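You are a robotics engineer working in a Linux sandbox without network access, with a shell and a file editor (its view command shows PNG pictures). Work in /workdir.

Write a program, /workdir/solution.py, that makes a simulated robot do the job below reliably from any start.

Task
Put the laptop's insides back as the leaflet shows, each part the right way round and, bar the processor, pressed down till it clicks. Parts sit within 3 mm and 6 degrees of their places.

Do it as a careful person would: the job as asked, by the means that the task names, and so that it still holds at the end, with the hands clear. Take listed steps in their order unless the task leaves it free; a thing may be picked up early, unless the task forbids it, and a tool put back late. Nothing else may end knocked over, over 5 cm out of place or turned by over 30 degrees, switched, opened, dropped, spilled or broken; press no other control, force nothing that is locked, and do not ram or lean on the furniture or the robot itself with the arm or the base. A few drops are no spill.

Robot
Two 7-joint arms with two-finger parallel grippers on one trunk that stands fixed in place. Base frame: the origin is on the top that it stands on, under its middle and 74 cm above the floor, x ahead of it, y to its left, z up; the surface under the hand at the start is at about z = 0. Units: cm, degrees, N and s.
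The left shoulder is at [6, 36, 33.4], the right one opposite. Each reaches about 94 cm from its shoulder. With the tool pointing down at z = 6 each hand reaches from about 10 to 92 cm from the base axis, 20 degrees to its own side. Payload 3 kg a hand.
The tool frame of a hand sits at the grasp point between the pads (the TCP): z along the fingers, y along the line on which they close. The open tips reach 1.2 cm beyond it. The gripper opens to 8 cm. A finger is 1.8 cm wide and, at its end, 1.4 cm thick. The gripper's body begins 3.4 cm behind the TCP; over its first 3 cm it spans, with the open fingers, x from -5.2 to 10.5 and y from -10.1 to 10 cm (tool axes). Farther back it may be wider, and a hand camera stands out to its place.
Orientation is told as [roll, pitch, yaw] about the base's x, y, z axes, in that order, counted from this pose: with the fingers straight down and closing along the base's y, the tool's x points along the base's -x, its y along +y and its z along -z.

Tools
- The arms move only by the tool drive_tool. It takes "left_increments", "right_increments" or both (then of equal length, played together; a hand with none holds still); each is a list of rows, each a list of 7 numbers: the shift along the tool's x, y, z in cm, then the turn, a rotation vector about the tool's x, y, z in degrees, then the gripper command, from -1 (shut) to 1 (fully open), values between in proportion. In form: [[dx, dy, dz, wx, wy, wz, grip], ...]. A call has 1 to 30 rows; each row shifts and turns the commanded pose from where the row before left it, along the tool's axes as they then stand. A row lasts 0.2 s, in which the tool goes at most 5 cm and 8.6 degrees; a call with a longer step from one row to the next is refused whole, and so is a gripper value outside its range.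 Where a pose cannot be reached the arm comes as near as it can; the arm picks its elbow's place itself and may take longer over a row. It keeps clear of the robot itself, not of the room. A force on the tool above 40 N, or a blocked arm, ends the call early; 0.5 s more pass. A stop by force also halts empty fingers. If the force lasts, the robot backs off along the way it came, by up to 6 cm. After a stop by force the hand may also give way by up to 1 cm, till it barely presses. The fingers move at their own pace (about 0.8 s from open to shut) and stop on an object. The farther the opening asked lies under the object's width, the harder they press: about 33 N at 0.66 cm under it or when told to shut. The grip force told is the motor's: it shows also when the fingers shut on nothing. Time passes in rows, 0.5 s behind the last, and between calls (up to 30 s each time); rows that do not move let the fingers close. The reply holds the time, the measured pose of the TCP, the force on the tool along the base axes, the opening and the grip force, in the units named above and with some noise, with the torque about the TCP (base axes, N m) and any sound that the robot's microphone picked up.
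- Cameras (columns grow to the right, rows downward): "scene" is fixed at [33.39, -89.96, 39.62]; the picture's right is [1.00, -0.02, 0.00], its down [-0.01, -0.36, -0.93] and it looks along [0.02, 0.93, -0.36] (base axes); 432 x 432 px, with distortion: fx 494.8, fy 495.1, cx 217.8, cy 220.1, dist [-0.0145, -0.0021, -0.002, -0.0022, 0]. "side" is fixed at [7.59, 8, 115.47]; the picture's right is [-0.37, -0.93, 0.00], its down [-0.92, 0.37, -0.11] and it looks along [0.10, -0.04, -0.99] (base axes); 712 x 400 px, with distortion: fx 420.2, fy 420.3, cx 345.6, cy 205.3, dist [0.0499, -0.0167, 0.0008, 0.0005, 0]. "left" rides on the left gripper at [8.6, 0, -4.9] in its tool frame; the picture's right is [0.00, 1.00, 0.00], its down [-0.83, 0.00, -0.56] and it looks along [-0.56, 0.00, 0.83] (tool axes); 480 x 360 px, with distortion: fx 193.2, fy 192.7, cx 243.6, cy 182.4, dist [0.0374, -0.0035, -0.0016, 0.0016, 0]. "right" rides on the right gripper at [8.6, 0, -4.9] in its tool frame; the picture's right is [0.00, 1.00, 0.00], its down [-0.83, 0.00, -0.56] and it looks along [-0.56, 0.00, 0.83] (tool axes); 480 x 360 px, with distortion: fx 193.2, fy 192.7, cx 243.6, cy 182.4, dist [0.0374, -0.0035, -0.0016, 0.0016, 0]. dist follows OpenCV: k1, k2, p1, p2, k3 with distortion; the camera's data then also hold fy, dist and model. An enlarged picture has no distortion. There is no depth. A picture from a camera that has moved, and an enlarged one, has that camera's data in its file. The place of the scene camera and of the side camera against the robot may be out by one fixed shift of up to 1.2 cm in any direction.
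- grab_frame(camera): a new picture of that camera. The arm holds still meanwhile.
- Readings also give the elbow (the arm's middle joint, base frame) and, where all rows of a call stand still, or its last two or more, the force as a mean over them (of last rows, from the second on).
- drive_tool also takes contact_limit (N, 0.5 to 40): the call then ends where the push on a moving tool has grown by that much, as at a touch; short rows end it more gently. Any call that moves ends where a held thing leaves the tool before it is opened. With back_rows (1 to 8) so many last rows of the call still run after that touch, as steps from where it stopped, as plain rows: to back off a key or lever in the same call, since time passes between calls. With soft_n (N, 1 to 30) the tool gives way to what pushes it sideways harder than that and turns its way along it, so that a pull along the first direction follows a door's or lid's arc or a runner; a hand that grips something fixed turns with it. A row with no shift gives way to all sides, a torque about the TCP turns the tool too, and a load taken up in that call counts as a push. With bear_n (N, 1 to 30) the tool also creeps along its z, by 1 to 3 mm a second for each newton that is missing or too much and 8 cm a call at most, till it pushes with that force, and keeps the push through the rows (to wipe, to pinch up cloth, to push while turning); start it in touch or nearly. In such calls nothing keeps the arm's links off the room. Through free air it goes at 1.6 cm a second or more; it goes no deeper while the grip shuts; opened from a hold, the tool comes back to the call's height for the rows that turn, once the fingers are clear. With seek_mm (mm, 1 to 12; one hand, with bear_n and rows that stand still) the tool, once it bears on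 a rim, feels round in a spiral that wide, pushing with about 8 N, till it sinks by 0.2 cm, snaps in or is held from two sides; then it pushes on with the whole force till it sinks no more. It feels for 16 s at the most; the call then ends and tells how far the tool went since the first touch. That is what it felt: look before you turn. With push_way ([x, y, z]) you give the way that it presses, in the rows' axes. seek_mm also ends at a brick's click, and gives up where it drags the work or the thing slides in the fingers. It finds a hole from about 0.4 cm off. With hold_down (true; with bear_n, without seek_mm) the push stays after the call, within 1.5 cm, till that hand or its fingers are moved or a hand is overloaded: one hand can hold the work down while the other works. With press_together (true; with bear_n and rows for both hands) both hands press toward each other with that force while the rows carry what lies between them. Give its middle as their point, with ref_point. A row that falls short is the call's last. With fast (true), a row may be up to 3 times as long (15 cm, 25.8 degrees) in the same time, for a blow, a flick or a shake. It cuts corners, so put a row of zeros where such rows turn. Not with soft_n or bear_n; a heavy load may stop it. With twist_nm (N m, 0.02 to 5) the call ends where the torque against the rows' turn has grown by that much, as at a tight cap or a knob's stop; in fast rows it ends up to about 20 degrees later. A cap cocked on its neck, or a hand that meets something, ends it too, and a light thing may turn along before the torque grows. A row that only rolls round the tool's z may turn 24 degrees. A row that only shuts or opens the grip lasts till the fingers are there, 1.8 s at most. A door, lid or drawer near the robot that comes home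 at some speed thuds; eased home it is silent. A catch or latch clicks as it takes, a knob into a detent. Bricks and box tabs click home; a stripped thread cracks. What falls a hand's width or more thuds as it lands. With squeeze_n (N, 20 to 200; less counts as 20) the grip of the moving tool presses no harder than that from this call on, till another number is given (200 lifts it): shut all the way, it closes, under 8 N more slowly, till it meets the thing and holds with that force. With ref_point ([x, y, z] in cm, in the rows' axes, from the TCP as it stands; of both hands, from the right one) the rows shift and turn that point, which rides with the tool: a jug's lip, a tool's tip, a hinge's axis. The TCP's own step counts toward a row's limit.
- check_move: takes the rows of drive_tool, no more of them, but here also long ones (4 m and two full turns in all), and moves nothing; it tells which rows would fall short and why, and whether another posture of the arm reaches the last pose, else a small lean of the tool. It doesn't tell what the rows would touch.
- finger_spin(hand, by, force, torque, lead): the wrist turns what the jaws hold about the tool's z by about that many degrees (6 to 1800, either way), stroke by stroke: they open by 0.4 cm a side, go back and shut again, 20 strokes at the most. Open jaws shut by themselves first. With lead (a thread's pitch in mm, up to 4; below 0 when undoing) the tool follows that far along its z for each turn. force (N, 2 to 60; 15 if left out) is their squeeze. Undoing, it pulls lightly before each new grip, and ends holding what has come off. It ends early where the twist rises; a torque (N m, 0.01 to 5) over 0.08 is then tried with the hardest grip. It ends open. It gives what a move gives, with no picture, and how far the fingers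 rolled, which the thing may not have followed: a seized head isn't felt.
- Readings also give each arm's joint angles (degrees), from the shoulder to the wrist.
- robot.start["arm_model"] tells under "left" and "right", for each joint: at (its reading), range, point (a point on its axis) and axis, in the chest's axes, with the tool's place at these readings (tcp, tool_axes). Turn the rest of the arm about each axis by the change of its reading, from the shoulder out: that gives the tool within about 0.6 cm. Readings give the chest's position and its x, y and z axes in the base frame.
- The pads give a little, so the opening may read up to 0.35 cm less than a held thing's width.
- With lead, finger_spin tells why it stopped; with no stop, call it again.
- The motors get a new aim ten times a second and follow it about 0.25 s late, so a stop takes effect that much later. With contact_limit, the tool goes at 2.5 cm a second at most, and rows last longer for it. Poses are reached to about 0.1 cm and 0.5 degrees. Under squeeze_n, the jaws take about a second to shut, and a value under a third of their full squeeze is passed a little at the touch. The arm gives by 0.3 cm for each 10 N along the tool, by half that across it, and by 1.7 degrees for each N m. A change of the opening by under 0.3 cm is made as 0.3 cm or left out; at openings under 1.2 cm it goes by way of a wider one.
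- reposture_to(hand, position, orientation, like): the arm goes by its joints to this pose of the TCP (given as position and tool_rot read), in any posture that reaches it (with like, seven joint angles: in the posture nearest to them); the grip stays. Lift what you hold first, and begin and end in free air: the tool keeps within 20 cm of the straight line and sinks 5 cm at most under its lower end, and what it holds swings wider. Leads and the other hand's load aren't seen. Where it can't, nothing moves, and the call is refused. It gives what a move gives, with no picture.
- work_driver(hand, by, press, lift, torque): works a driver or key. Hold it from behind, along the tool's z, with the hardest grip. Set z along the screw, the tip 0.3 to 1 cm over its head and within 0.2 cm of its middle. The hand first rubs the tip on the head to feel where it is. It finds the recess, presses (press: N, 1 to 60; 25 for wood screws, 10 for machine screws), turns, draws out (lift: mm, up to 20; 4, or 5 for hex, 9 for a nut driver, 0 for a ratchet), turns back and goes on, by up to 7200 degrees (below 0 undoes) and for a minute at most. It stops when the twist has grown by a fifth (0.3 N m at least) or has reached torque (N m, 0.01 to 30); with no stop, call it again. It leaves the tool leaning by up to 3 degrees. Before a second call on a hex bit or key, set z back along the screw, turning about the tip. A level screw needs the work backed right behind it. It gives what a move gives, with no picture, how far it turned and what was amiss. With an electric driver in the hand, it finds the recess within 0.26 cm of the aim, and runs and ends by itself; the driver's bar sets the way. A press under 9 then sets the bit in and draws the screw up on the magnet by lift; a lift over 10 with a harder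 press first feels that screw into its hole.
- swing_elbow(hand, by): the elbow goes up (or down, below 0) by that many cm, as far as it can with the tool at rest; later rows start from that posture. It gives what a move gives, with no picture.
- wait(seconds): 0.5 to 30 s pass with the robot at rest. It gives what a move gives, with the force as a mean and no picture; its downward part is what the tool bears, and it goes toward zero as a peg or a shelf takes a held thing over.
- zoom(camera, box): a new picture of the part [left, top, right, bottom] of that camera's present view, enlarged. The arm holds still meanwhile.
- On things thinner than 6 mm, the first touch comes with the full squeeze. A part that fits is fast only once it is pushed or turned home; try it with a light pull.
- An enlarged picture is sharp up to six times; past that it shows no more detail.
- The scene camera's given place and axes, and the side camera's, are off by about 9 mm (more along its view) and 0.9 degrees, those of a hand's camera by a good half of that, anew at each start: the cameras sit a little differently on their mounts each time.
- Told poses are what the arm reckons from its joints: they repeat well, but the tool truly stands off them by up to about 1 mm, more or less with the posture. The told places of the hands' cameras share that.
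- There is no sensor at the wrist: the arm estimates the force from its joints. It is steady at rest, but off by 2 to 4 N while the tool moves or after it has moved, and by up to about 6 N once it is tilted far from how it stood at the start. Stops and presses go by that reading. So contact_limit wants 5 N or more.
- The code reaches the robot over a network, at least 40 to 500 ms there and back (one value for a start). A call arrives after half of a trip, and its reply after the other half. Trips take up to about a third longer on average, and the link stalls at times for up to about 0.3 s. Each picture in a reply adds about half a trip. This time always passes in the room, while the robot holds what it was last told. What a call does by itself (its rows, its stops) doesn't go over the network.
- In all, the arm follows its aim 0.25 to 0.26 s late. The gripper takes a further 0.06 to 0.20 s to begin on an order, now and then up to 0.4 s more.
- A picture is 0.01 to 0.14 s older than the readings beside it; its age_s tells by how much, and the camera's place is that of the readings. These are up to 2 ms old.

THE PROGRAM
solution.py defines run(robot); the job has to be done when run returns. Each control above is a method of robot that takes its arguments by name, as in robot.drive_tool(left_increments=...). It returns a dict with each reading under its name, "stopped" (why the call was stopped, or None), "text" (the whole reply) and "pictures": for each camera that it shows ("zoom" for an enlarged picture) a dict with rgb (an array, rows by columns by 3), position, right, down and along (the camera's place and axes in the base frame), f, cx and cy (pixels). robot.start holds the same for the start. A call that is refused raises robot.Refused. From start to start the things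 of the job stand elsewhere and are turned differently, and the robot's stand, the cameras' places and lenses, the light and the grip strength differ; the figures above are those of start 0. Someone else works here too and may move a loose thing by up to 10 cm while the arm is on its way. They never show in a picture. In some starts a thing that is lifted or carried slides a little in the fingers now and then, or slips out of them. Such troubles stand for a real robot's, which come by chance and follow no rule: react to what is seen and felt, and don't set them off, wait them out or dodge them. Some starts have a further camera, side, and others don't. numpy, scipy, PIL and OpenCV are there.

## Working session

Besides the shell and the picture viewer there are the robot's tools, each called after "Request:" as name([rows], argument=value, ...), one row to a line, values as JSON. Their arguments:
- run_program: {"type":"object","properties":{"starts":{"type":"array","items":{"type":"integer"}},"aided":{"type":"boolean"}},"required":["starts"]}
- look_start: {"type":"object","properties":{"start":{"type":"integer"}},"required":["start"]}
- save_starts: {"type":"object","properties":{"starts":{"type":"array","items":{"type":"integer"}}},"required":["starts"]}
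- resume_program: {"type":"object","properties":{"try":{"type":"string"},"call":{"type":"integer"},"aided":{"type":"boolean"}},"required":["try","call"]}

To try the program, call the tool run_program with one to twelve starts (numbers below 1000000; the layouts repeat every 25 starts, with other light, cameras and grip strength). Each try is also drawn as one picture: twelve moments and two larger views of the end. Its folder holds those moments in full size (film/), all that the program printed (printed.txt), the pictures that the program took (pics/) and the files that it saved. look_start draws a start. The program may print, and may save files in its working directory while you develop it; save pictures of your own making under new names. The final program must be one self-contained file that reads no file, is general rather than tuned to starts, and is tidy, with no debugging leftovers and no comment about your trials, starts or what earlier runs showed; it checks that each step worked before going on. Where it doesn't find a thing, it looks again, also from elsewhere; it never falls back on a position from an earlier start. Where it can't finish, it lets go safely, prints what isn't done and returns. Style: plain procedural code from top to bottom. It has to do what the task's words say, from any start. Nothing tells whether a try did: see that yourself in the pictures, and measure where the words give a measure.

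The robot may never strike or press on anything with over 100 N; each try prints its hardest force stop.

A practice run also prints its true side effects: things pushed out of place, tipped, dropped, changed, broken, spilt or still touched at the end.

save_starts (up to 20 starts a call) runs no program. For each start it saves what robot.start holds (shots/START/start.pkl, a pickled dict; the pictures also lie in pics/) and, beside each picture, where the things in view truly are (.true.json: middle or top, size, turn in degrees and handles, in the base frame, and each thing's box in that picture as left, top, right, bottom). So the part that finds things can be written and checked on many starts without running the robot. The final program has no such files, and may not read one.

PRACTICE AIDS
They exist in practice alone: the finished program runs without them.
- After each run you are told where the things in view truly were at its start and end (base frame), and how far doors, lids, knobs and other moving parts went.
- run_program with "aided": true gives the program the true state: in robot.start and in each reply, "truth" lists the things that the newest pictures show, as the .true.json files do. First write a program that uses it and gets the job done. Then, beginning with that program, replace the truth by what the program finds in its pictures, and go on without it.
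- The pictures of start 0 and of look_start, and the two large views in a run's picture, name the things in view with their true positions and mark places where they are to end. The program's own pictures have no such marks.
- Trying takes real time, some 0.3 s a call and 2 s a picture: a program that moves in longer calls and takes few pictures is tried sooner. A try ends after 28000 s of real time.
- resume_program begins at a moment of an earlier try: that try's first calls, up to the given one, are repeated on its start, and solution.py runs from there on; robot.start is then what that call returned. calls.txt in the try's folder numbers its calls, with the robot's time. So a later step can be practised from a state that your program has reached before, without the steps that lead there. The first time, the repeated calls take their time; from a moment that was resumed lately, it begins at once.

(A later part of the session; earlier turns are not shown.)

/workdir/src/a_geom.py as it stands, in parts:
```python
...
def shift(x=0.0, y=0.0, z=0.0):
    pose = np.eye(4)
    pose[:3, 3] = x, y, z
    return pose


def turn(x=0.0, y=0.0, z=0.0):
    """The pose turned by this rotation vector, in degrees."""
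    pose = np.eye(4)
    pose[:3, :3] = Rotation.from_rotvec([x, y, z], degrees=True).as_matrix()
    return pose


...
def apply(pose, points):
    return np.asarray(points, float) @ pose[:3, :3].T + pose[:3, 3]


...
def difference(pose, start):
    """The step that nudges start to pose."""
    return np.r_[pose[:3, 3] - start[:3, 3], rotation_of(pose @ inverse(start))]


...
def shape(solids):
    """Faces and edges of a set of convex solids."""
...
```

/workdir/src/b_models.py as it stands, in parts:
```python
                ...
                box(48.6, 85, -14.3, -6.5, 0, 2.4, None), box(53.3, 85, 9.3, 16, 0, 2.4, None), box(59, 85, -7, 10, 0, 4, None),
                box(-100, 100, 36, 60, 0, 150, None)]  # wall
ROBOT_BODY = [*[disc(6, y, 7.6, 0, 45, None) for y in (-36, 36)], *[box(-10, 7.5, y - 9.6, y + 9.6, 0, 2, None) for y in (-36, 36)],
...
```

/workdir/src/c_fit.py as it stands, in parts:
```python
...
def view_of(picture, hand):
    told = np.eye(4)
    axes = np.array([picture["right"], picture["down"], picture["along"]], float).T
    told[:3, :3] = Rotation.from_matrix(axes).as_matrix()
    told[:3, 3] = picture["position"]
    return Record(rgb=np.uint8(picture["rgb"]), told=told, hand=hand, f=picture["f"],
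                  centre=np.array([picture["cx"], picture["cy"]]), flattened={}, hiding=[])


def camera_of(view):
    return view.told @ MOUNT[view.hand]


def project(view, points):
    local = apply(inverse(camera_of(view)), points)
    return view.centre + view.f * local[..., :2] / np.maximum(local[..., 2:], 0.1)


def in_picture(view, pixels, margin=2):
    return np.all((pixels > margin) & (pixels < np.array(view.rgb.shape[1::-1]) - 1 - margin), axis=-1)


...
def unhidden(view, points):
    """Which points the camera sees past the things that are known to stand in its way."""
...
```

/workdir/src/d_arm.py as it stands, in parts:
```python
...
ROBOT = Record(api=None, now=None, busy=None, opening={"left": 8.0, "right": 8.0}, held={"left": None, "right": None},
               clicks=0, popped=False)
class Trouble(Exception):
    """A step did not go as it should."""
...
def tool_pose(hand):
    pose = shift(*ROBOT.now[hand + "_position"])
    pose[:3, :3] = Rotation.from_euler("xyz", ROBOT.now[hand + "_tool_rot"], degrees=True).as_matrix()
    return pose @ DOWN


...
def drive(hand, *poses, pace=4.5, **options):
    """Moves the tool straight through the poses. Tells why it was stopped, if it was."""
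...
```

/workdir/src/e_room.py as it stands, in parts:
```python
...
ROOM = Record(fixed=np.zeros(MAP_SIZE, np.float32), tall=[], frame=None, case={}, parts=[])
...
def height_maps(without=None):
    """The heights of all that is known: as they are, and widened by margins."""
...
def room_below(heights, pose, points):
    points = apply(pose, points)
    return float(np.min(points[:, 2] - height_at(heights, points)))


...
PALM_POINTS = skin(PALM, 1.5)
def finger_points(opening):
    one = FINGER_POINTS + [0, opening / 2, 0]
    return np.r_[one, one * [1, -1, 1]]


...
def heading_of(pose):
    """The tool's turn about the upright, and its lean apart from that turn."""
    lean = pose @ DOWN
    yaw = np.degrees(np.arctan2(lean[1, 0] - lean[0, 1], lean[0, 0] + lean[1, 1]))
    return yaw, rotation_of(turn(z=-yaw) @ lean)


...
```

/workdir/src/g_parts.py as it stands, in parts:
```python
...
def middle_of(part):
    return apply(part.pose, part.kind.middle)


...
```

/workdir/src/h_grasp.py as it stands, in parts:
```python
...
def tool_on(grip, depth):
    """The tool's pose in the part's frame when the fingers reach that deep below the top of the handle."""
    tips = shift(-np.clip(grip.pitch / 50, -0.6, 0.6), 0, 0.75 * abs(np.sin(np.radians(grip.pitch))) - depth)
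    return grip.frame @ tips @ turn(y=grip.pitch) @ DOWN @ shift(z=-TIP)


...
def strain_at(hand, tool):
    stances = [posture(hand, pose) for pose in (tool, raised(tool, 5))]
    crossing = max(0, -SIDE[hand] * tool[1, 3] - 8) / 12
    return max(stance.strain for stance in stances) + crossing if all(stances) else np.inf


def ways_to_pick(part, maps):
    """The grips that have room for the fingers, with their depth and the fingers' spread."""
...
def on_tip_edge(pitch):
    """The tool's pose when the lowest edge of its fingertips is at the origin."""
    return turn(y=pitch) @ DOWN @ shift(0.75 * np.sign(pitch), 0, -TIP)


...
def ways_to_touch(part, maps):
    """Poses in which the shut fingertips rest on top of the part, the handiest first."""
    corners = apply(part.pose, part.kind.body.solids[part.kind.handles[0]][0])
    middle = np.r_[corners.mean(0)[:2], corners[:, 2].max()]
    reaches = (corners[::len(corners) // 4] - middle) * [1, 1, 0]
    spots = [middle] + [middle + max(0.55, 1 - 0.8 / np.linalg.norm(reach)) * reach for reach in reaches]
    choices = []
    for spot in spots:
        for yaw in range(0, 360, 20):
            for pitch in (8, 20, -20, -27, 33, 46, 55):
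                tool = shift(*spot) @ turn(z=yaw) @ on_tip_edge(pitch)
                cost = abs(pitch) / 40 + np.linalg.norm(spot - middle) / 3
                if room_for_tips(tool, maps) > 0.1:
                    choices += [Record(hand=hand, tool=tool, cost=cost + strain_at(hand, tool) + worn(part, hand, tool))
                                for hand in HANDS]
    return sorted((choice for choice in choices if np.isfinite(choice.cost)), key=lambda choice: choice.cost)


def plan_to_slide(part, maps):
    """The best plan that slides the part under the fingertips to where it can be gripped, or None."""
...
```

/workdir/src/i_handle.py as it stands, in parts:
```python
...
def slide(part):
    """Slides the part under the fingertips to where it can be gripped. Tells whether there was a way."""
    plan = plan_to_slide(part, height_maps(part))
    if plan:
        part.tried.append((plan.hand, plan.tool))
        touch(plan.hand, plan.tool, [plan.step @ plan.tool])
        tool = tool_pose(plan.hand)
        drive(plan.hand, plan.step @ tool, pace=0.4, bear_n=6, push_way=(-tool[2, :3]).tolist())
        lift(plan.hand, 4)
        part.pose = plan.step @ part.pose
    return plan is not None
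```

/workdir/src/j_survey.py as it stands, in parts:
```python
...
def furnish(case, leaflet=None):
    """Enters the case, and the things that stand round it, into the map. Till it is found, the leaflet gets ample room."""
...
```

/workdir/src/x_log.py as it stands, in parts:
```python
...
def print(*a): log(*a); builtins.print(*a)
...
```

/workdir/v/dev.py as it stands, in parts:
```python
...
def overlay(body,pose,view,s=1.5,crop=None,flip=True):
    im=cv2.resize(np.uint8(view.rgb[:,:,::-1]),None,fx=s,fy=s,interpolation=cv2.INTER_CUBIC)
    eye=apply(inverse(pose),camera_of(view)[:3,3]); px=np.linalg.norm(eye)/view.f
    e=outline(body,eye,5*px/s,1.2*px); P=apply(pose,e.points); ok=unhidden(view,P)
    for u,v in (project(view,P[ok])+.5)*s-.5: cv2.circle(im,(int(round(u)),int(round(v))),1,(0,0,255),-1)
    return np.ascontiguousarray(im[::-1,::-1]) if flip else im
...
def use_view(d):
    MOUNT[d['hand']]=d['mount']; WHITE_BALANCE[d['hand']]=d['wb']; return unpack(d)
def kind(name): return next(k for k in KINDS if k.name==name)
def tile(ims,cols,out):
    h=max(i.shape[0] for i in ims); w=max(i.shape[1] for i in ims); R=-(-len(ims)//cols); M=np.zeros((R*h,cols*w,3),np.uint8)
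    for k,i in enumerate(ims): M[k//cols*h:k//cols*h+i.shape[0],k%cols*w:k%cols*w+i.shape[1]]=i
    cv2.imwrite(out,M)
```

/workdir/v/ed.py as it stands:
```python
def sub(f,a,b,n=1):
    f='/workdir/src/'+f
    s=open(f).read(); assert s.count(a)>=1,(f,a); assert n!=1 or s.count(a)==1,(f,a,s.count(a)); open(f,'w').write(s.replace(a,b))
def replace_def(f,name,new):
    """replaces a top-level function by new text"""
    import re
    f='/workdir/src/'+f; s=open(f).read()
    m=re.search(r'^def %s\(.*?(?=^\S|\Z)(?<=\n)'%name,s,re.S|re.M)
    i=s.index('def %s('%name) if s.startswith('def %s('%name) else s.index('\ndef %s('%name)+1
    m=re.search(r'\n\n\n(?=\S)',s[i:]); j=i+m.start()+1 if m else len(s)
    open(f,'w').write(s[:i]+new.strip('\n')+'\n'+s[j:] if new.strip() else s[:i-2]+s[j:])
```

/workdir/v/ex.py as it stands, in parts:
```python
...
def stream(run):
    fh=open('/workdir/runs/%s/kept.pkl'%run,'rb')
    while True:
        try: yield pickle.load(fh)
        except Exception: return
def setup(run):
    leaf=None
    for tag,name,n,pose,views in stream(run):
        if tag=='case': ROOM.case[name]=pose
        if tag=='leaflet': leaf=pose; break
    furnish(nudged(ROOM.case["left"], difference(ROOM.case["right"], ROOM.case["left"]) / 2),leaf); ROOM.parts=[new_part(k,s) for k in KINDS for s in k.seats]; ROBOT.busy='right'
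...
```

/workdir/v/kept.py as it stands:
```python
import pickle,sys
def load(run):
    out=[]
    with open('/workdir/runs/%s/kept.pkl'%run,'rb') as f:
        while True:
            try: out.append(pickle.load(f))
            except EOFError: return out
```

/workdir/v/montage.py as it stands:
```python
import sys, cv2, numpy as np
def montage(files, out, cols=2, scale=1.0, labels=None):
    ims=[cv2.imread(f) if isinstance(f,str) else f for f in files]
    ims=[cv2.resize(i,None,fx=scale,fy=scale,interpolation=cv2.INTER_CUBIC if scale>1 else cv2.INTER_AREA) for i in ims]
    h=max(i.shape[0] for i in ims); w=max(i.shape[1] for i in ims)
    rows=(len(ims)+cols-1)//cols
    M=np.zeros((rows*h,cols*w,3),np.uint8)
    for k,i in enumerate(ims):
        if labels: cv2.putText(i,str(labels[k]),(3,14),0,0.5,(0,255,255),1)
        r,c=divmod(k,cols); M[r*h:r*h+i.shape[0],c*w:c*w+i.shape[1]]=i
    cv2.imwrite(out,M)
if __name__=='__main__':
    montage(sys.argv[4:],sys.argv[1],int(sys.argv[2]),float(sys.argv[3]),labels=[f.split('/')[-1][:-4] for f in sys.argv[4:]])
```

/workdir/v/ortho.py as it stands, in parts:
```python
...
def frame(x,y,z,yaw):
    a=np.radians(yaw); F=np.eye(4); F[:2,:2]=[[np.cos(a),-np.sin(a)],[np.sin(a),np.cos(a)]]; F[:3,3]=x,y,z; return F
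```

```bash
cd /workdir && export OMP_NUM_THREADS=1 OPENBLAS_NUM_THREADS=1 && cat > /tmp/h1.py <<'P'
exec(open('/workdir/v/jk.py').read().split("\nif __na"+"me__")[0])
run='038_start418'; setup(run); ROBOT.now={}
for tag,name,n,pose,views in stream(run):
    if tag=='examine' and n==765: P=pose; V=views
    if tag=='leaflet': L=pose
print(L); print(P)
p=[q for q in ROOM.parts if q.name=='lid hinge'][1]; p.pose=P
print([ (s[0].min(0),s[0].max(0)) for s in p.kind.body.solids])
maps=height_maps(p); G=ways_to_pick(p,maps); print(len(G))
for g in G:
    t=p.pose@tool_on(g,g.depth); print('w %.1f'%g.width,g.frame[:3,3],g.pitch,'d %.2f'%g.depth,'cost %.1f'%g.cost,heading_of(t),strain_at('right',t))
T=ways_to_touch(p,maps); print(len(T))
for t in T[:12]: print(t.hand,heading_of(t.tool),t.cost)
P
python3 /tmp/h1.py
```

```text
[[ 0.01  1.   -0.   54.51]
 [-1.    0.01  0.   -4.73]
 [ 0.    0.    1.    0.  ]
 [ 0.    0.    0.    1.  ]]
[[  0.95  -0.31  -0.    64.61]
 [  0.31   0.95   0.   -28.31]
 [  0.    -0.     1.     0.  ]
 [  0.     0.     0.     1.  ]]
[(array([-1.6, -0.7,  0. ]), array([1.6 , 0.7 , 0.45])), (array([-1.2 , -0.45,  0.35]), array([1.2 , 0.45, 1.25]))]
0
0
```

```bash
cd /workdir && export OMP_NUM_THREADS=1 OPENBLAS_NUM_THREADS=1 && cat > /tmp/h1.py <<'P'
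exec(open('/workdir/v/jk.py').read().split("\nif __na"+"me__")[0])
run='038_start418'; setup(run); ROBOT.now={}
for tag,name,n,pose,views in stream(run):
    if tag=='examine' and n==765: P=pose; V=views
p=[q for q in ROOM.parts if q.name=='lid hinge'][1]; p.pose=P
maps=height_maps(p)
top=apply(P,[0,0,1.25])
for yaw in (60,70,80,90,100,110,240,250,260,270,280,290):
    out=[]
    for pitch in (8,-12,-20,-27,20,33,46,55,65):
        tool=shift(*top)@turn(z=yaw)@on_tip_edge(pitch)
        out.append('%d:%.1f/%.1f/%.1f/%.1f'%(pitch,room_below(maps.sharp,tool,finger_points(0)),room_below(maps.wide,tool,PALM_POINTS),room_below(maps.sharp,tool,PALM_POINTS),strain_at('right',tool)))
    print(yaw,'cam',(tool[:3,0]).round(1),*out)
ims=[overlay(p.kind.body,P,use_view(d),1.0) for d in V]
tile(ims,2,'/tmp/a.png')
P
python3 /tmp/h1.py; ls runs/038_start418/pics | head -5; ls shots/18 shots/18/pics 2>/dev/null
```

```text
60 cam [-0.2 -0.4  0.9] 8:1.3/-144.2/-144.2/0.1 -12:1.3/-144.3/-144.0/0.0 -20:1.3/-144.6/-144.0/0.1 -27:1.3/-144.9/-144.1/0.1 20:-10.3/-144.6/-144.6/0.0 33:-13.3/-145.2/-145.2/0.1 46:-14.6/-146.0/-146.0/0.2 55:-19.2/-146.6/-146.6/0.3 65:-21.3/-148.3/-148.0/0.8
70 cam [-0.1 -0.4  0.9] 8:1.3/-144.2/-144.2/0.1 -12:1.3/-144.3/-144.3/0.0 -20:1.3/-144.6/-144.6/0.1 -27:1.3/-144.9/-144.9/0.1 20:-8.9/-144.6/-144.6/0.1 33:-12.5/-145.2/-145.2/0.1 46:-18.1/-146.0/-146.0/0.1 55:-20.0/-146.6/-146.6/0.2 65:-21.0/-147.9/-147.5/0.4
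80 cam [-0.1 -0.4  0.9] 8:1.3/-144.2/-144.2/0.0 -12:1.3/-144.3/-144.3/0.1 -20:1.3/-144.6/-144.6/0.1 -27:1.3/-144.9/-144.9/0.1 20:1.3/-144.6/-144.6/0.1 33:-11.8/-145.2/-145.2/0.1 46:-18.7/-146.0/-146.0/0.1 55:-19.4/-146.6/-146.6/0.2 65:-20.1/-147.4/-147.4/0.2
90 cam [-0.  -0.4  0.9] 8:1.3/-144.2/-144.2/0.1 -12:1.3/-144.3/-144.3/0.1 -20:1.3/-144.6/-144.6/0.1 -27:1.3/-144.9/-144.9/0.1 20:1.3/-144.6/-144.6/0.1 33:-17.0/-145.2/-145.2/0.1 46:-17.8/-146.0/-146.0/0.1 55:-18.4/-146.6/-146.6/0.2 65:-19.0/-147.4/-147.4/0.2
100 cam [ 0.1 -0.4  0.9] 8:1.3/-144.2/-144.2/0.1 -12:1.3/-144.3/-144.3/0.0 -20:1.3/-144.6/-144.6/0.1 -27:1.3/-144.9/-144.9/0.1 20:1.3/-144.6/-144.6/0.1 33:-16.4/-145.2/-145.2/0.1 46:-16.9/-146.0/-146.0/0.2 55:-17.4/-146.6/-146.6/0.2 65:-17.8/-147.4/-147.4/0.2
110 cam [ 0.1 -0.4  0.9] 8:1.3/-144.2/-144.2/0.0 -12:1.3/-144.3/-144.3/0.1 -20:1.3/-144.6/-144.6/0.1 -27:1.3/-144.9/-144.9/0.1 20:-15.3/-144.6/-144.6/0.1 33:-15.6/-145.2/-145.2/0.2 46:-15.8/-146.0/-146.0/0.3 55:-16.2/-146.6/-146.6/0.3 65:-16.7/-147.4/-146.5/0.5
240 cam [0.2 0.4 0.9] 8:1.3/-144.2/-144.2/0.5 -12:1.3/-144.2/-144.2/1.8 -20:-10.3/-145.6/-144.4/1.7 -27:-12.2/-147.0/-146.3/1.6 20:1.3/-144.6/-144.3/0.1 33:1.3/-145.2/-144.1/0.4 46:1.2/-145.3/-2.6/0.9 55:1.2/-144.9/1.4/inf 65:1.2/-0.1/-0.1/inf
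250 cam [0.1 0.4 0.9] 8:1.3/-144.2/-144.2/0.2 -12:1.3/-144.2/-144.2/1.3 -20:-8.7/-144.4/-144.4/2.0 -27:-11.5/-144.6/-144.6/inf 20:1.3/-144.6/-144.6/0.1 33:1.3/-145.2/-145.2/0.2 46:1.2/-146.0/-146.0/0.6 55:1.2/-146.6/-146.6/1.0 65:1.2/-147.4/-146.5/0.6
260 cam [0.1 0.4 0.9] 8:1.3/-144.2/-144.2/0.0 -12:1.3/-144.2/-144.2/0.9 -20:1.3/-144.4/-144.4/1.4 -27:-10.2/-144.6/-144.6/2.0 20:1.3/-144.6/-144.6/0.1 33:1.3/-145.2/-145.2/0.1 46:1.2/-146.0/-146.0/0.3 55:1.2/-146.6/-146.6/0.5 65:1.2/-147.4/-147.4/0.7
270 cam [0.  0.4 0.9] 8:1.3/-144.2/-144.2/0.1 -12:1.3/-144.2/-144.2/0.6 -20:1.3/-144.4/-144.4/1.0 -27:1.3/-144.6/-144.6/1.4 20:1.3/-144.6/-144.6/0.1 33:1.3/-145.2/-145.2/0.1 46:1.2/-146.0/-146.0/0.3 55:1.2/-146.6/-146.6/0.2 65:1.2/-147.4/-147.4/0.3
280 cam [-0.1  0.4  0.9] 8:1.3/-144.2/-144.2/0.1 -12:1.3/-144.2/-144.2/0.3 -20:1.3/-144.4/-144.4/0.8 -27:-16.2/-144.6/-144.6/1.1 20:1.3/-144.6/-144.6/0.1 33:1.3/-145.2/-145.2/0.2 46:1.2/-146.0/-146.0/0.2 55:1.2/-146.6/-146.6/0.2 65:1.2/-147.4/-147.4/0.2
290 cam [-0.1  0.4  0.9] 8:1.3/-144.2/-144.2/0.0 -12:1.3/-144.2/-144.2/0.1 -20:-15.3/-144.4/-144.4/0.6 -27:-15.6/-144.6/-144.6/0.9 20:1.3/-144.6/-144.6/0.1 33:1.3/-145.2/-145.2/0.1 46:1.2/-146.0/-146.0/0.2 55:1.2/-146.6/-146.6/0.2 65:1.2/-147.9/-147.5/0.2
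000_left.json
000_left.png
000_right.json
000_right.png
000_scene.json
shots/18:
pics
start.pkl

shots/18/pics:
000_left.json
000_left.png
000_left.true.json
000_right.json
000_right.png
000_right.true.json
000_scene.json
000_scene.png
000_scene.true.json
000_side.json
000_side.png
000_side.true.json
```

```bash
cd /workdir && export OMP_NUM_THREADS=1 OPENBLAS_NUM_THREADS=1 && python3 - <<'P'
import cv2,numpy as np
a=cv2.imread('shots/18/pics/000_side.png'); b=cv2.imread('shots/18/pics/000_scene.png'); c=cv2.imread('/tmp/a.png')
a=cv2.resize(a,None,fx=1.6,fy=1.6); b=cv2.resize(b,(640,640))
top=np.hstack([a,b]); c=cv2.resize(c,(top.shape[1],int(c.shape[0]*top.shape[1]/c.shape[1])))
cv2.imwrite('/tmp/b.png',np.vstack([top,c]))
P
```

```text
(no output)
```

View /tmp/b.png

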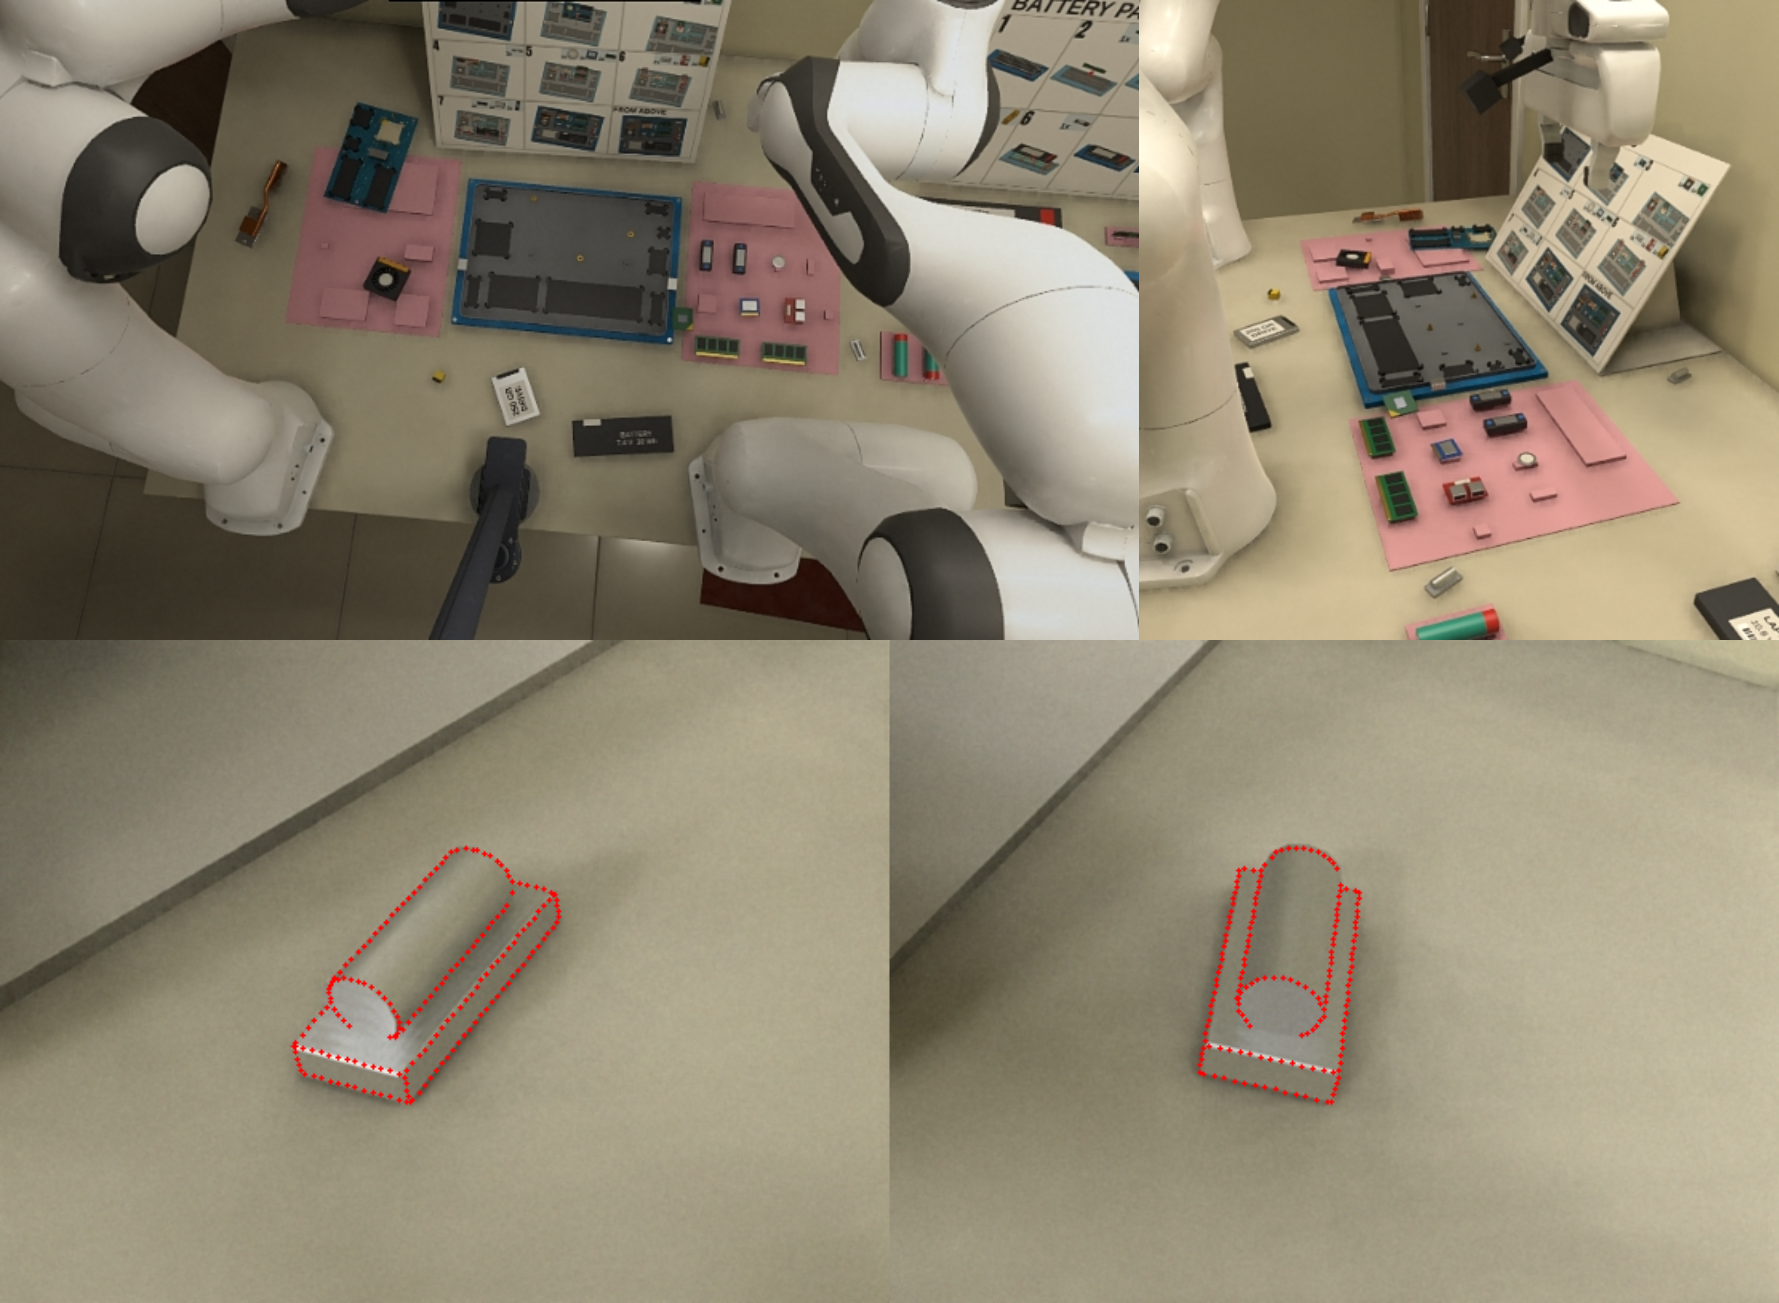

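```bash
cd /workdir && export OMP_NUM_THREADS=1 OPENBLAS_NUM_THREADS=1 && sed -n 1,60p v/dev.py; cat > /tmp/h2.py <<'P'
exec(open('/workdir/v/jk.py').read().split("\nif __na"+"me__")[0])
ims=[]
for run in ('038_start418','038_start400','038_start413','038_start407','038_start404','038_start412'):
    setup(run)
    for tag,name,n,pose,views in stream(run):
        if tag=='leaflet': L=pose
        if tag=='survey': V=views; break
    for d in V:
        v=use_view(d)
        pts=np.array([[x,y,0.0] for x in (72.4,74.4,76.4,78.4,80.4) for y in np.arange(-75,65,1.0)])
        px=project(v,pts); ok=in_picture(v,px)&unhidden(v,pts*[1,1,1]) if False else in_picture(v,px)
        c=camera_of(v)[:3,3]
        if ok.sum()>120 and abs(pts[ok,1].mean()-ROOM.frame[1,3])>24:
            im=np.ascontiguousarray(v.rgb[:,:,::-1]).astype(np.uint8).copy()
            for q,pt in zip(px[ok],pts[ok]): cv2.circle(im,(int(q[0]),int(q[1])),1,(0,0,255) if pt[0]<73 else (255,0,0),-1)
            im=np.ascontiguousarray(im[::-1,::-1]); cv2.putText(im,run[-3:],(5,20),0,0.7,(0,0,255),2); ims.append(im)
print(len(ims)); tile(ims[:12],4,'/tmp/a.png')
P
python3 /tmp/h2.py
```

```text
import sys,pickle,time,glob,json
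sys.path.insert(0,'/workdir/v')
import numpy as np, cv2
np.set_printoptions(precision=2,suppress=True,linewidth=170)
for f in sorted(glob.glob('/workdir/src/[a-w]_*.py')): exec(compile(open(f).read(),f,'exec'))
from montage import montage
import ortho as O
def overlay(body,pose,view,s=1.5,crop=None,flip=True):
    im=cv2.resize(np.uint8(view.rgb[:,:,::-1]),None,fx=s,fy=s,interpolation=cv2.INTER_CUBIC)
    eye=apply(inverse(pose),camera_of(view)[:3,3]); px=np.linalg.norm(eye)/view.f
    e=outline(body,eye,5*px/s,1.2*px); P=apply(pose,e.points); ok=unhidden(view,P)
    for u,v in (project(view,P[ok])+.5)*s-.5: cv2.circle(im,(int(round(u)),int(round(v))),1,(0,0,255),-1)
    return np.ascontiguousarray(im[::-1,::-1]) if flip else im
def orth(view,pose,x0,x1,y0,y1,z,s,grid=0.5):
    return O.ortho(dict(rgb=np.uint8(view.rgb),f=view.f,cx=view.centre[0],cy=view.centre[1]),pose,x0,x1,y0,y1,z,s,T=camera_of(view),grid=grid)[0]
def face_offsets(body,pose,views,reach=0.25,thr=0.015):
    sets=pose if views is None else [(pose,views)]
    ms=[(all_matches(body,p,v,reach),p) for p,v in sets]
    for m,p in ms: m.pull=m.by_pose[:,:3]@p[:3,:3]
    m=Record(**{k:np.concatenate([vars(m)[k] for m,_ in ms]) for k in vars(ms[0][0])})
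    a,b=body.sides[m.edge].T; t=unit(body.ends[m.edge,1]-body.ends[m.edge,0])
    A=np.linalg.inv(np.stack([body.planes[a,:3],body.planes[b,:3],t],1))
    pull=m.pull
    n=len(body.planes); J=np.zeros((len(a),n)); i=np.arange(len(a))
    J[i,a]+=dot(pull,A[:,:,0]); J[i,b]+=dot(pull,A[:,:,1])
    step=np.zeros(n)
    for w in (5,4,3,2,2,1.5,1.5,1.2):
        miss=(m.offset-(J@step)[:,None])/(w*m.stride[:,None]); c=m.strength*np.exp(-.5*miss**2); k=c.argmax(1)
        W=m.weight*c[i,k]/0.03**2; H=(J.T*W)@J+np.eye(n)/0.15**2
        step=np.linalg.solve(H,J.T@(W*m.offset[i,k]))
    sd=np.sqrt(np.diag(np.linalg.inv(H)))
    for s,(c,col) in enumerate(body.solids):
        if col is None: continue
        idx=np.where(body.owner==s)[0]; out=[]
        if len(idx)>8:
            ax=np.argmax(np.abs(body.planes[idx,:3]).max(0)*0+[(np.abs(body.planes[idx,k])<1e-4).sum() for k in range(3)])
            side=[j for j in idx if abs(body.planes[j,ax])<1e-4]; o=[k for k in range(3) if k!=ax]
            if side:
                B=np.c_[body.planes[side][:,o],np.ones(len(side))]/sd[side,None]
                r=np.linalg.lstsq(B,step[side]/sd[side],rcond=None)[0]
                out.append('c{}={} dr={:.2f}'.format(''.join('xyz'[k] for k in o),c.mean(0)[o]+r[:2],r[2]))
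            idx=[j for j in idx if j not in side]
        for j in idx:
            k=np.abs(body.planes[j,:3]).argmax(); sg=body.planes[j,k]
            if abs(sg)>0.99 and sd[j]<0.04: out.append('xyz'[k]+('1' if sg>0 else '0')+'=%.2f'%((-body.planes[j,3]+step[j])*sg)+('(%+.2f)'%(step[j]*sg) if abs(step[j])>thr else ''))
        print(' ',s,c.mean(0).round(1),' '.join(sorted(out)))

def unpack(d):
    return Record(rgb=d["rgb"],told=d['told'],hand=d['hand'],f=d['f'],centre=d['centre'],blurred={},flattened={},hiding=[(hand_shape(d['w']),d['tool'])],tool=d['tool'])
def lib(name): exec(open('/workdir/v/'+name).read().split('\nif __na'+'me__')[0],globals())
from kept import load as kept
def use_view(d):
    MOUNT[d['hand']]=d['mount']; WHITE_BALANCE[d['hand']]=d['wb']; return unpack(d)
def kind(name): return next(k for k in KINDS if k.name==name)
def tile(ims,cols,out):
    h=max(i.shape[0] for i in ims); w=max(i.shape[1] for i in ims); R=-(-len(ims)//cols); M=np.zeros((R*h,cols*w,3),np.uint8)
    for k,i in enumerate(ims): M[k//cols*h:k//cols*h+i.shape[0],k%cols*w:k%cols*w+i.shape[1]]=i
    cv2.imwrite(out,M)
2
```

```bash
cd /workdir && export OMP_NUM_THREADS=1 OPENBLAS_NUM_THREADS=1 && cat > /tmp/h2.py <<'P'
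import pickle,numpy as np,cv2,json,glob,os
ims=[]
def proj(j,P):
    R=np.array([j['right'],j['down'],j['along']]); q=(P-np.array(j['position']))@R.T
    K=np.array([[j['f'],0,j['cx']],[0,j.get('fy',j['f']),j['cy']],[0,0,1]])
    ok=(q[:,2]>1)&(np.abs(q[:,:2]/q[:,2:]).max(1)<1.4)
    return cv2.projectPoints(q[ok],np.zeros(3),np.zeros(3),K,np.array(j['dist'],float))[0][:,0],P[ok]
fs=sorted(glob.glob('runs/03[78]_*/pics/000_right.json'))
for f in fs[:16]:
    j=json.load(open(f)); im=cv2.imread(f[:-4]+'png'); im=cv2.resize(im,None,fx=1,fy=1)
    P=np.array([[x,y,0.0] for x in (72.4,76.4,80.4) for y in np.arange(-75,65,2.0)])
    px,P=proj(j,P)
    for q,pt in zip(px,P): cv2.circle(im,(int(q[0]),int(q[1])),1,(0,0,255) if pt[0]<73 else (255,0,0),-1)
    ims.append(im)
print(j.keys())
ims=[]
for n in range(25):
    for cam in ('side',):
        f='shots/%d/pics/000_%s.json'%(n,cam)
        if not os.path.exists(f): continue
        j=json.load(open(f)); im=cv2.imread(f[:-4]+'png')
        R=np.array([j['right'],j['down'],j['along']])
        x,y=np.mgrid[90:50:-0.2,70:-80:-0.2]; q=(np.stack([x,y,0*x],-1)-np.array(j['position']))@R.T
        K=np.array([[j['f'],0,j['cx']],[0,j.get('fy',j['f']),j['cy']],[0,0,1]])
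        px=cv2.projectPoints(q.reshape(-1,3),np.zeros(3),np.zeros(3),K,np.array(j['dist'],float))[0].reshape(*x.shape,2).astype(np.float32)
        o=cv2.remap(im,px[...,0],px[...,1],cv2.INTER_LINEAR)
        for xx in (72.4,76.4,80.4):
            r=int((90-xx)/0.2); o[r,::12]=(0,0,255); o[r,1::12]=(0,0,255)
        cv2.putText(o,str(n),(5,20),0,0.7,(0,0,255),2); ims.append(o)
ims=ims[:12]
cv2.imwrite('/tmp/a.png',np.vstack([np.hstack(ims[i:i+2]) for i in range(0,len(ims)//2*2,2)]))
P
python3 /tmp/h2.py
```

```text
dict_keys(['position', 'right', 'down', 'along', 'f', 'cx', 'cy', 'fy', 'dist', 'model', 'age_s'])
```

View /tmp/a.png

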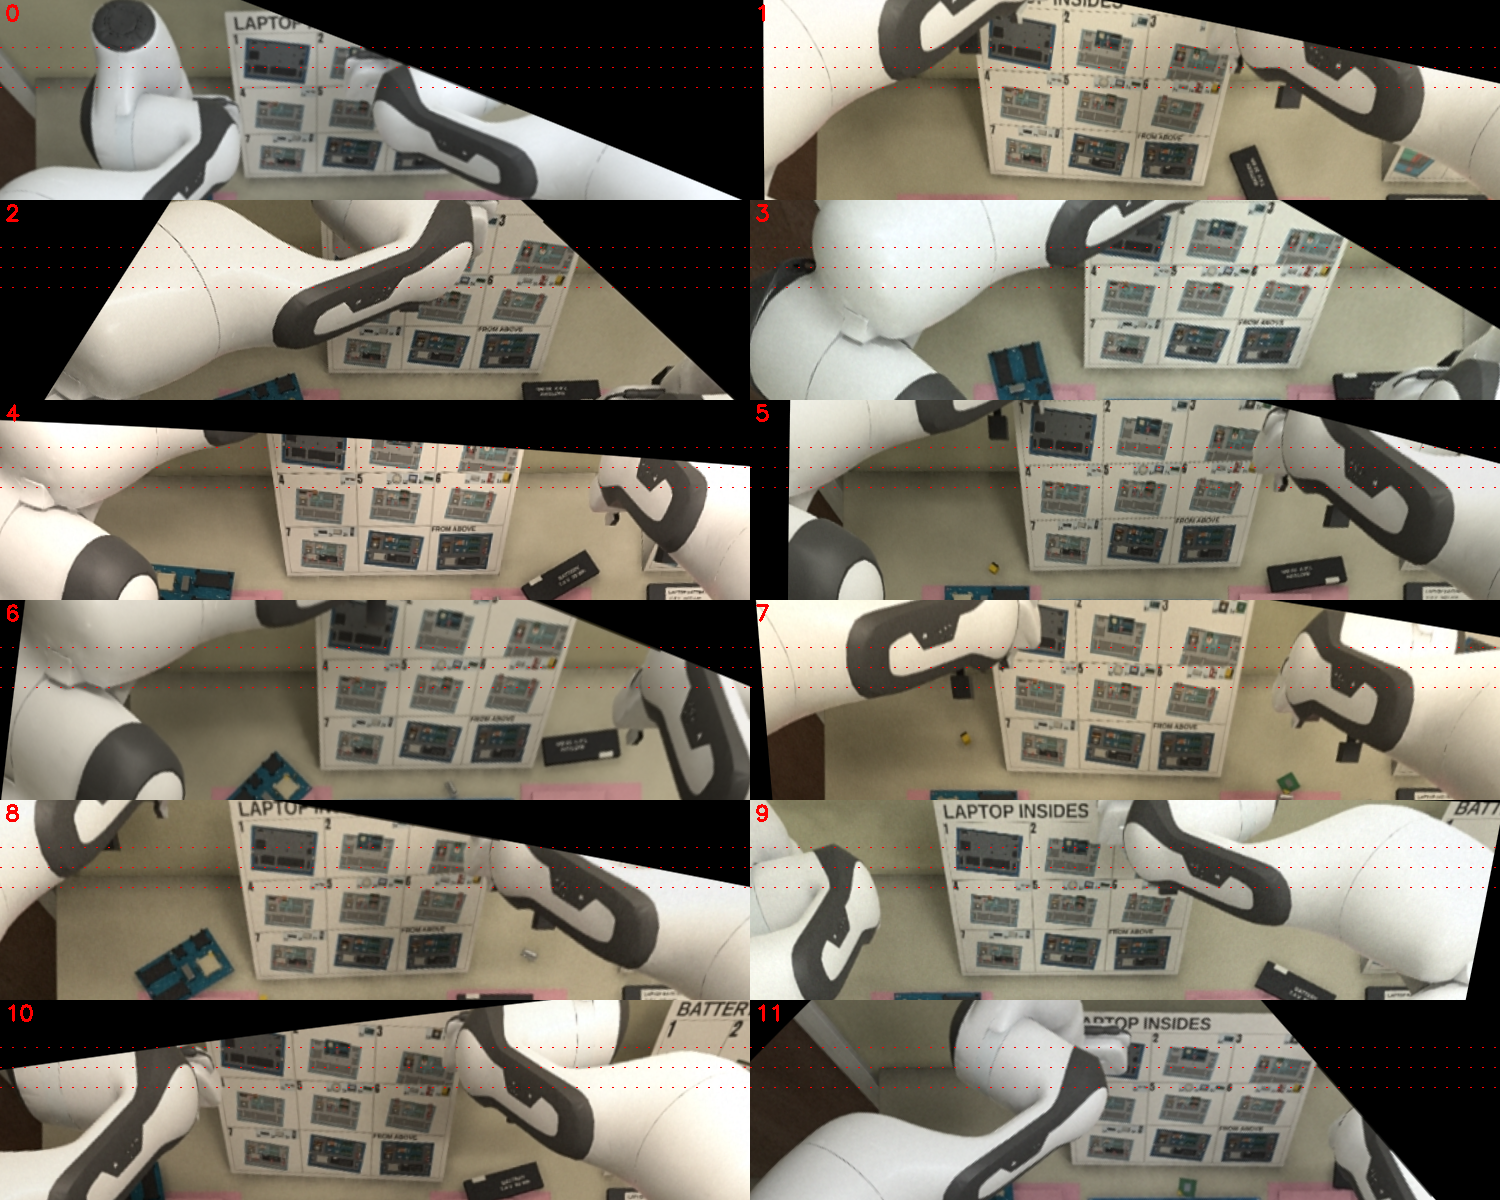

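```bash
cd /workdir && export OMP_NUM_THREADS=1 OPENBLAS_NUM_THREADS=1 && cat > /tmp/h2.py <<'P'
exec(open('/workdir/v/jk.py').read().split("\nif __na"+"me__")[0])
ims=[]
for run in ('038_start418','038_start400','038_start413','038_start407','038_start404','038_start412','038_start406','038_start423'):
    setup(run); best=[]
    for tag,name,n,pose,views in stream(run):
        if tag in('survey','examine','leaflet'):
          for d in views:
            v=use_view(d)
            x,y=np.mgrid[84:66:-0.1,60:-70:-0.2]; pts=np.stack([x,y,0*x],-1)
            px=project(v,pts[::10,::10]); ok=in_picture(v,px)&(np.abs(pts[::10,::10,1]-ROOM.frame[1,3])>26)&(np.abs(pts[::10,::10,0]-75)<2)
            best.append((ok.sum(),n,d))
    best.sort(key=lambda b:-b[0]); v=use_view(best[0][2]); px=project(v,pts).astype(np.float32)
    o=cv2.remap(np.uint8(v.rgb[:,:,::-1]),px[...,0],px[...,1],cv2.INTER_LINEAR)
    for xx in (72,74,76,78):
        r=int(round((84-xx)/0.1)); o[r,::12]=(0,0,255); o[r,1::12]=(0,0,255)
    cv2.putText(o,run[-3:]+' %d'%best[0][0],(5,20),0,0.7,(0,0,255),2); ims.append(o)
tile(ims,2,'/tmp/a.png')
P
python3 /tmp/h2.py
```

```text
(no output)
```

View /tmp/a.png

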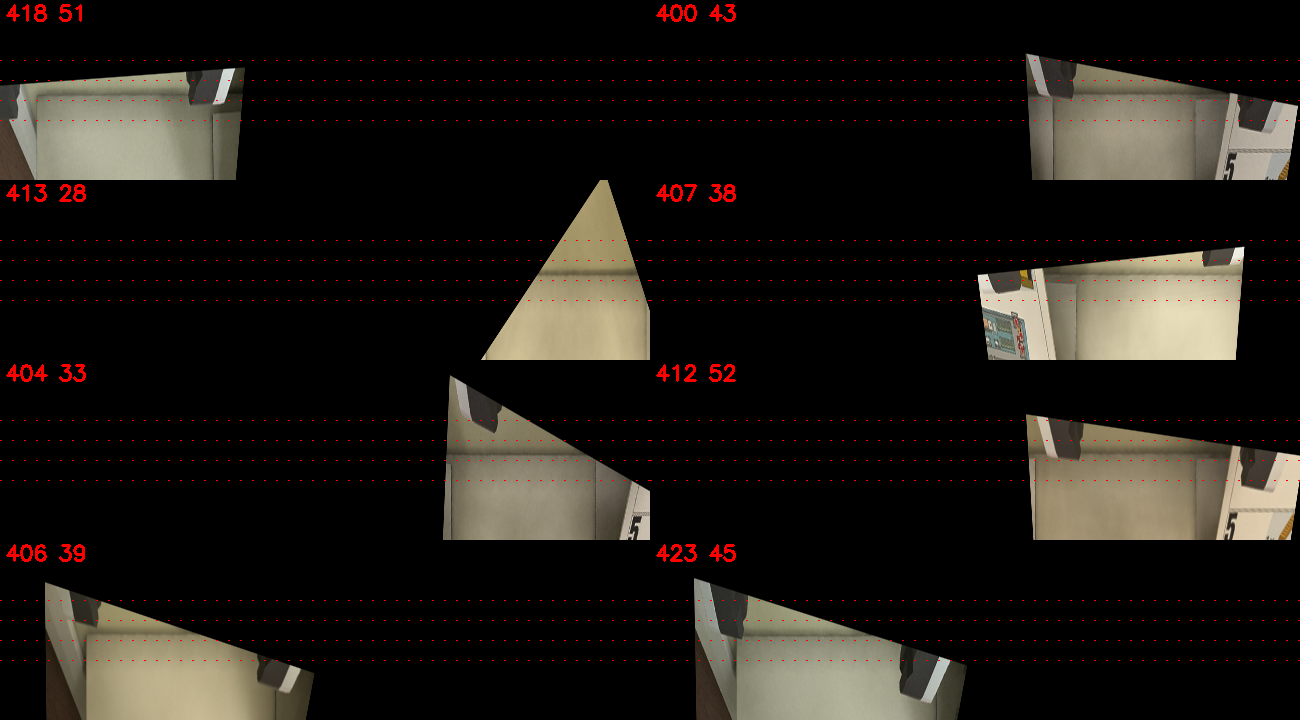

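```bash
cd /workdir && export OMP_NUM_THREADS=1 OPENBLAS_NUM_THREADS=1 && sed -i 's/box(-100, 100, 36, 60, 0, 150, None)/box(-100, 100, 38.2, 60, 0, 150, None)/' src/b_models.py && cat > /tmp/h1.py <<'P'
exec(open('/workdir/v/jk.py').read().split("\nif __na"+"me__")[0])
run='038_start418'; setup(run); ROBOT.now={}
for tag,name,n,pose,views in stream(run):
    if tag=='examine' and n==765: P=pose; V=views
p=[q for q in ROOM.parts if q.name=='lid hinge'][1]; p.pose=P
maps=height_maps(p)
print(len(ways_to_pick(p,maps)))
T=ways_to_touch(p,maps); print(len(T))
for t in T[:12]: print(t.hand,heading_of(t.tool),t.cost,t.tool[:3,3])
top=apply(P,[-0.7,0,1.25])
for roll in (0,12,-12,20,-20):
  for yaw in range(0,360,10):
    out=[]
    for pitch in (8,-8,-20,-27,20,33,46,55):
        tool=shift(*top)@turn(z=yaw)@turn(x=roll)@on_tip_edge(pitch)
        a,b=room_below(maps.sharp,tool,finger_points(0)),room_below(maps.wide,tool,PALM_POINTS)
        if min(a,b)>0: out.append('%d:%.1f/%.1f/%.1f'%(pitch,a,b,strain_at('right',tool)))
    if out: print(roll,yaw,*out)
P
python3 /tmp/h1.py
```

```text
0
2
right (np.float64(-100.0), array([ 0., 55.,  0.])) 2.0784029574453267 [ 63.81 -28.86   2.58]
right (np.float64(-100.0), array([ 0., 55.,  0.])) 2.1546430278360877 [ 63.96 -29.33   2.58]
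0 240 55:1.2/1.4/inf
0 250 55:1.2/1.4/0.3
0 260 55:1.2/1.4/0.5
12 250 55:0.9/1.3/inf
12 260 55:0.9/1.3/0.3
12 270 55:0.9/1.3/0.4
-12 230 55:0.9/0.3/inf
-12 240 46:0.9/1.9/0.6 55:0.9/1.1/0.7
-12 250 55:0.9/1.1/0.1
20 260 46:0.8/0.5/0.9
20 270 46:0.8/0.5/0.7
20 280 33:0.8/0.0/0.1 46:0.8/0.5/0.4
20 290 33:0.8/1.2/0.1
-20 100 -27:0.8/1.8/0.2
-20 230 46:0.8/0.5/0.9
-20 240 46:0.8/0.5/0.5
```

```bash
cd /workdir && export OMP_NUM_THREADS=1 OPENBLAS_NUM_THREADS=1 && python3 - <<'P'
import sys
sys.path.insert(0,'v')
from ed import *
sub('h_grasp.py','for yaw in range(0, 360, 20):','for yaw in range(0, 360, 15):')
sub('i_handle.py','''        tool = tool_pose(plan.hand)
        drive(plan.hand, plan.step @ tool''','''        tool = tool_pose(plan.hand)
        if difference(tool, plan.tool)[2] > 0.6:
            part.kind.refuted.append(middle_of(part))
            raise Trouble(f"the fingertips met something other than the {part.name}")
        drive(plan.hand, plan.step @ tool''')
P
grep -h -A2 "slideplan" runs/03[5-8]_*/log.txt | grep touched | cut -c1-100 | head -30
cat > /tmp/h1.py <<'P'
exec(open('/workdir/v/jk.py').read().split("\nif __na"+"me__")[0])
run='038_start418'; setup(run); ROBOT.now={}
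for tag,name,n,pose,views in stream(run):
    if tag=='examine' and n==765: P=pose; V=views
p=[q for q in ROOM.parts if q.name=='lid hinge'][1]
fr=ROOM.frame
for lx in (-1.29,-2.0,-3,0,1):
  furnish(fr,fr@shift(lx,18.3)); p.pose=P
  maps=height_maps(p); t=time.time()
  T=ways_to_touch(p,maps); s=plan_to_slide(p,maps)
  print(lx,len(ways_to_pick(p,maps)),len(T),s and (heading_of(s.tool),s.step[:3,3],s.cost),time.time()-t)
P
python3 /tmp/h1.py; grep -h "^leaflet" runs/03[4-8]_*/log.txt | awk '{print $4,$5,$6}' | tr -d '[' | sort -n | awk '{printf "%s | ", $0}'
```

```text
   touched [1655 3475s] [ 0.04 -0.05  0.22] [3.4, -0.8, 0.7]
   touched [2109 4468s] [ 0.02 -0.03 -0.21] [1.4, -3.3, 2.4]
   touched [2121 4491s] [0.04 0.01 0.25] [3.5, -0.7, 0.9]
   touched [627 785s] [-0.   -0.03  0.13] [0.7, 1.0, -0.1]
   touched [730 939s] [0.01 0.01 0.08] [3.1, 1.7, 0.4]
   touched [613 804s] [0.07 0.02 0.02] [1.0, 1.1, 0.7]
   touched [459 807s] [ 0.12  0.04 -0.14] [3.0, -1.0, 2.2]
   touched [768 973s] [ 0.12 -0.    0.12] [-1.3, 0.5, 3.9]
   touched [1485 2616s] [ 0.03 -0.   -0.36] [1.1, 1.4, -1.2]
   touched [1499 2641s] [ 0.02  0.01 -0.26] [0.7, 0.0, 2.3]
   touched [203 325s] [0.03 0.02 0.17] [-0.9, 1.6, 0.3]
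   touched [909 1478s] [ 0.   -0.03  0.53] [-0.5, 1.1, -1.5]
   touched [1056 2171s] [ 0.07 -0.   -0.38] [0.0, 0.7, 2.5]
   touched [771 1069s] [-0.05 -0.01  0.06] [-0.3, 1.6, 0.4]
   touched [636 1004s] [0.04 0.01 0.87] [1.1, 0.8, 0.4]
   touched [652 1040s] [-0.05  0.05  0.9 ] [0.1, 0.2, -0.6]
-1.29 0 3 ((np.float64(-105.00000000000001), array([-0., 55.,  0.])), array([-4.33, -2.5 ,  0.  ]), np.float64(3.015566182019275)) 2.090953826904297
-2.0 0 3 ((np.float64(-105.00000000000001), array([-0., 55.,  0.])), array([-4.33, -2.5 ,  0.  ]), np.float64(2.4354644519717783)) 2.116849422454834
-3 0 16 ((np.float64(59.999999999999986), array([  0., -27.,   0.])), array([-2.5 , -4.33,  0.  ]), np.float64(0.8567470053368531)) 3.5129313468933105
0 0 0 None 0.6191649436950684
1 0 0 None 0.592860221862793
-4.24 17.87] yaw | -3.94 17.92] yaw | -3.36 17.94] yaw | -3.35 17.89] yaw | -2.96 18.29] yaw | -2.85 18.32] yaw | -2.62 18.31] yaw | -2.62 18.36] yaw | -1.91 18.08] yaw | -1.9 18.23] yaw | -1.51 18.26] yaw | -1.47 18.28] yaw | -1.29 18.27] yaw | -1.27 18.28] yaw | -0.86 18.26] yaw | -0.84 18.33] yaw | -0.78 18.36] yaw | -0.71 18.35] yaw | -0.67 18.43] yaw | -0.63 18.36] yaw | -0.43 18.44] yaw | -0.37 18.36] yaw | -0.21 18.38] yaw | -0.19 18.24] yaw | -0.06 18.3 ] | -0.05 18.47] yaw | -0.04 18.29] yaw | -0.03 18.54] yaw | -0.01 18.23] yaw |  0.16 18.35] |  0.17 18.23] |  0.18 18.19] |  0.29 18.2 |  0.33 18.11] |  0.56 18.58] |  0.69 18.17] |  0.84 18.42] |  1.17 18.28] |  1.19 18.32] |  1.47 18.42] |  1.77 18.29] |  2.21 18.28] |  2.79 18.34] |  2.89 18.32] |  3.08 18.34] |  4.14 18.5 | 
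```

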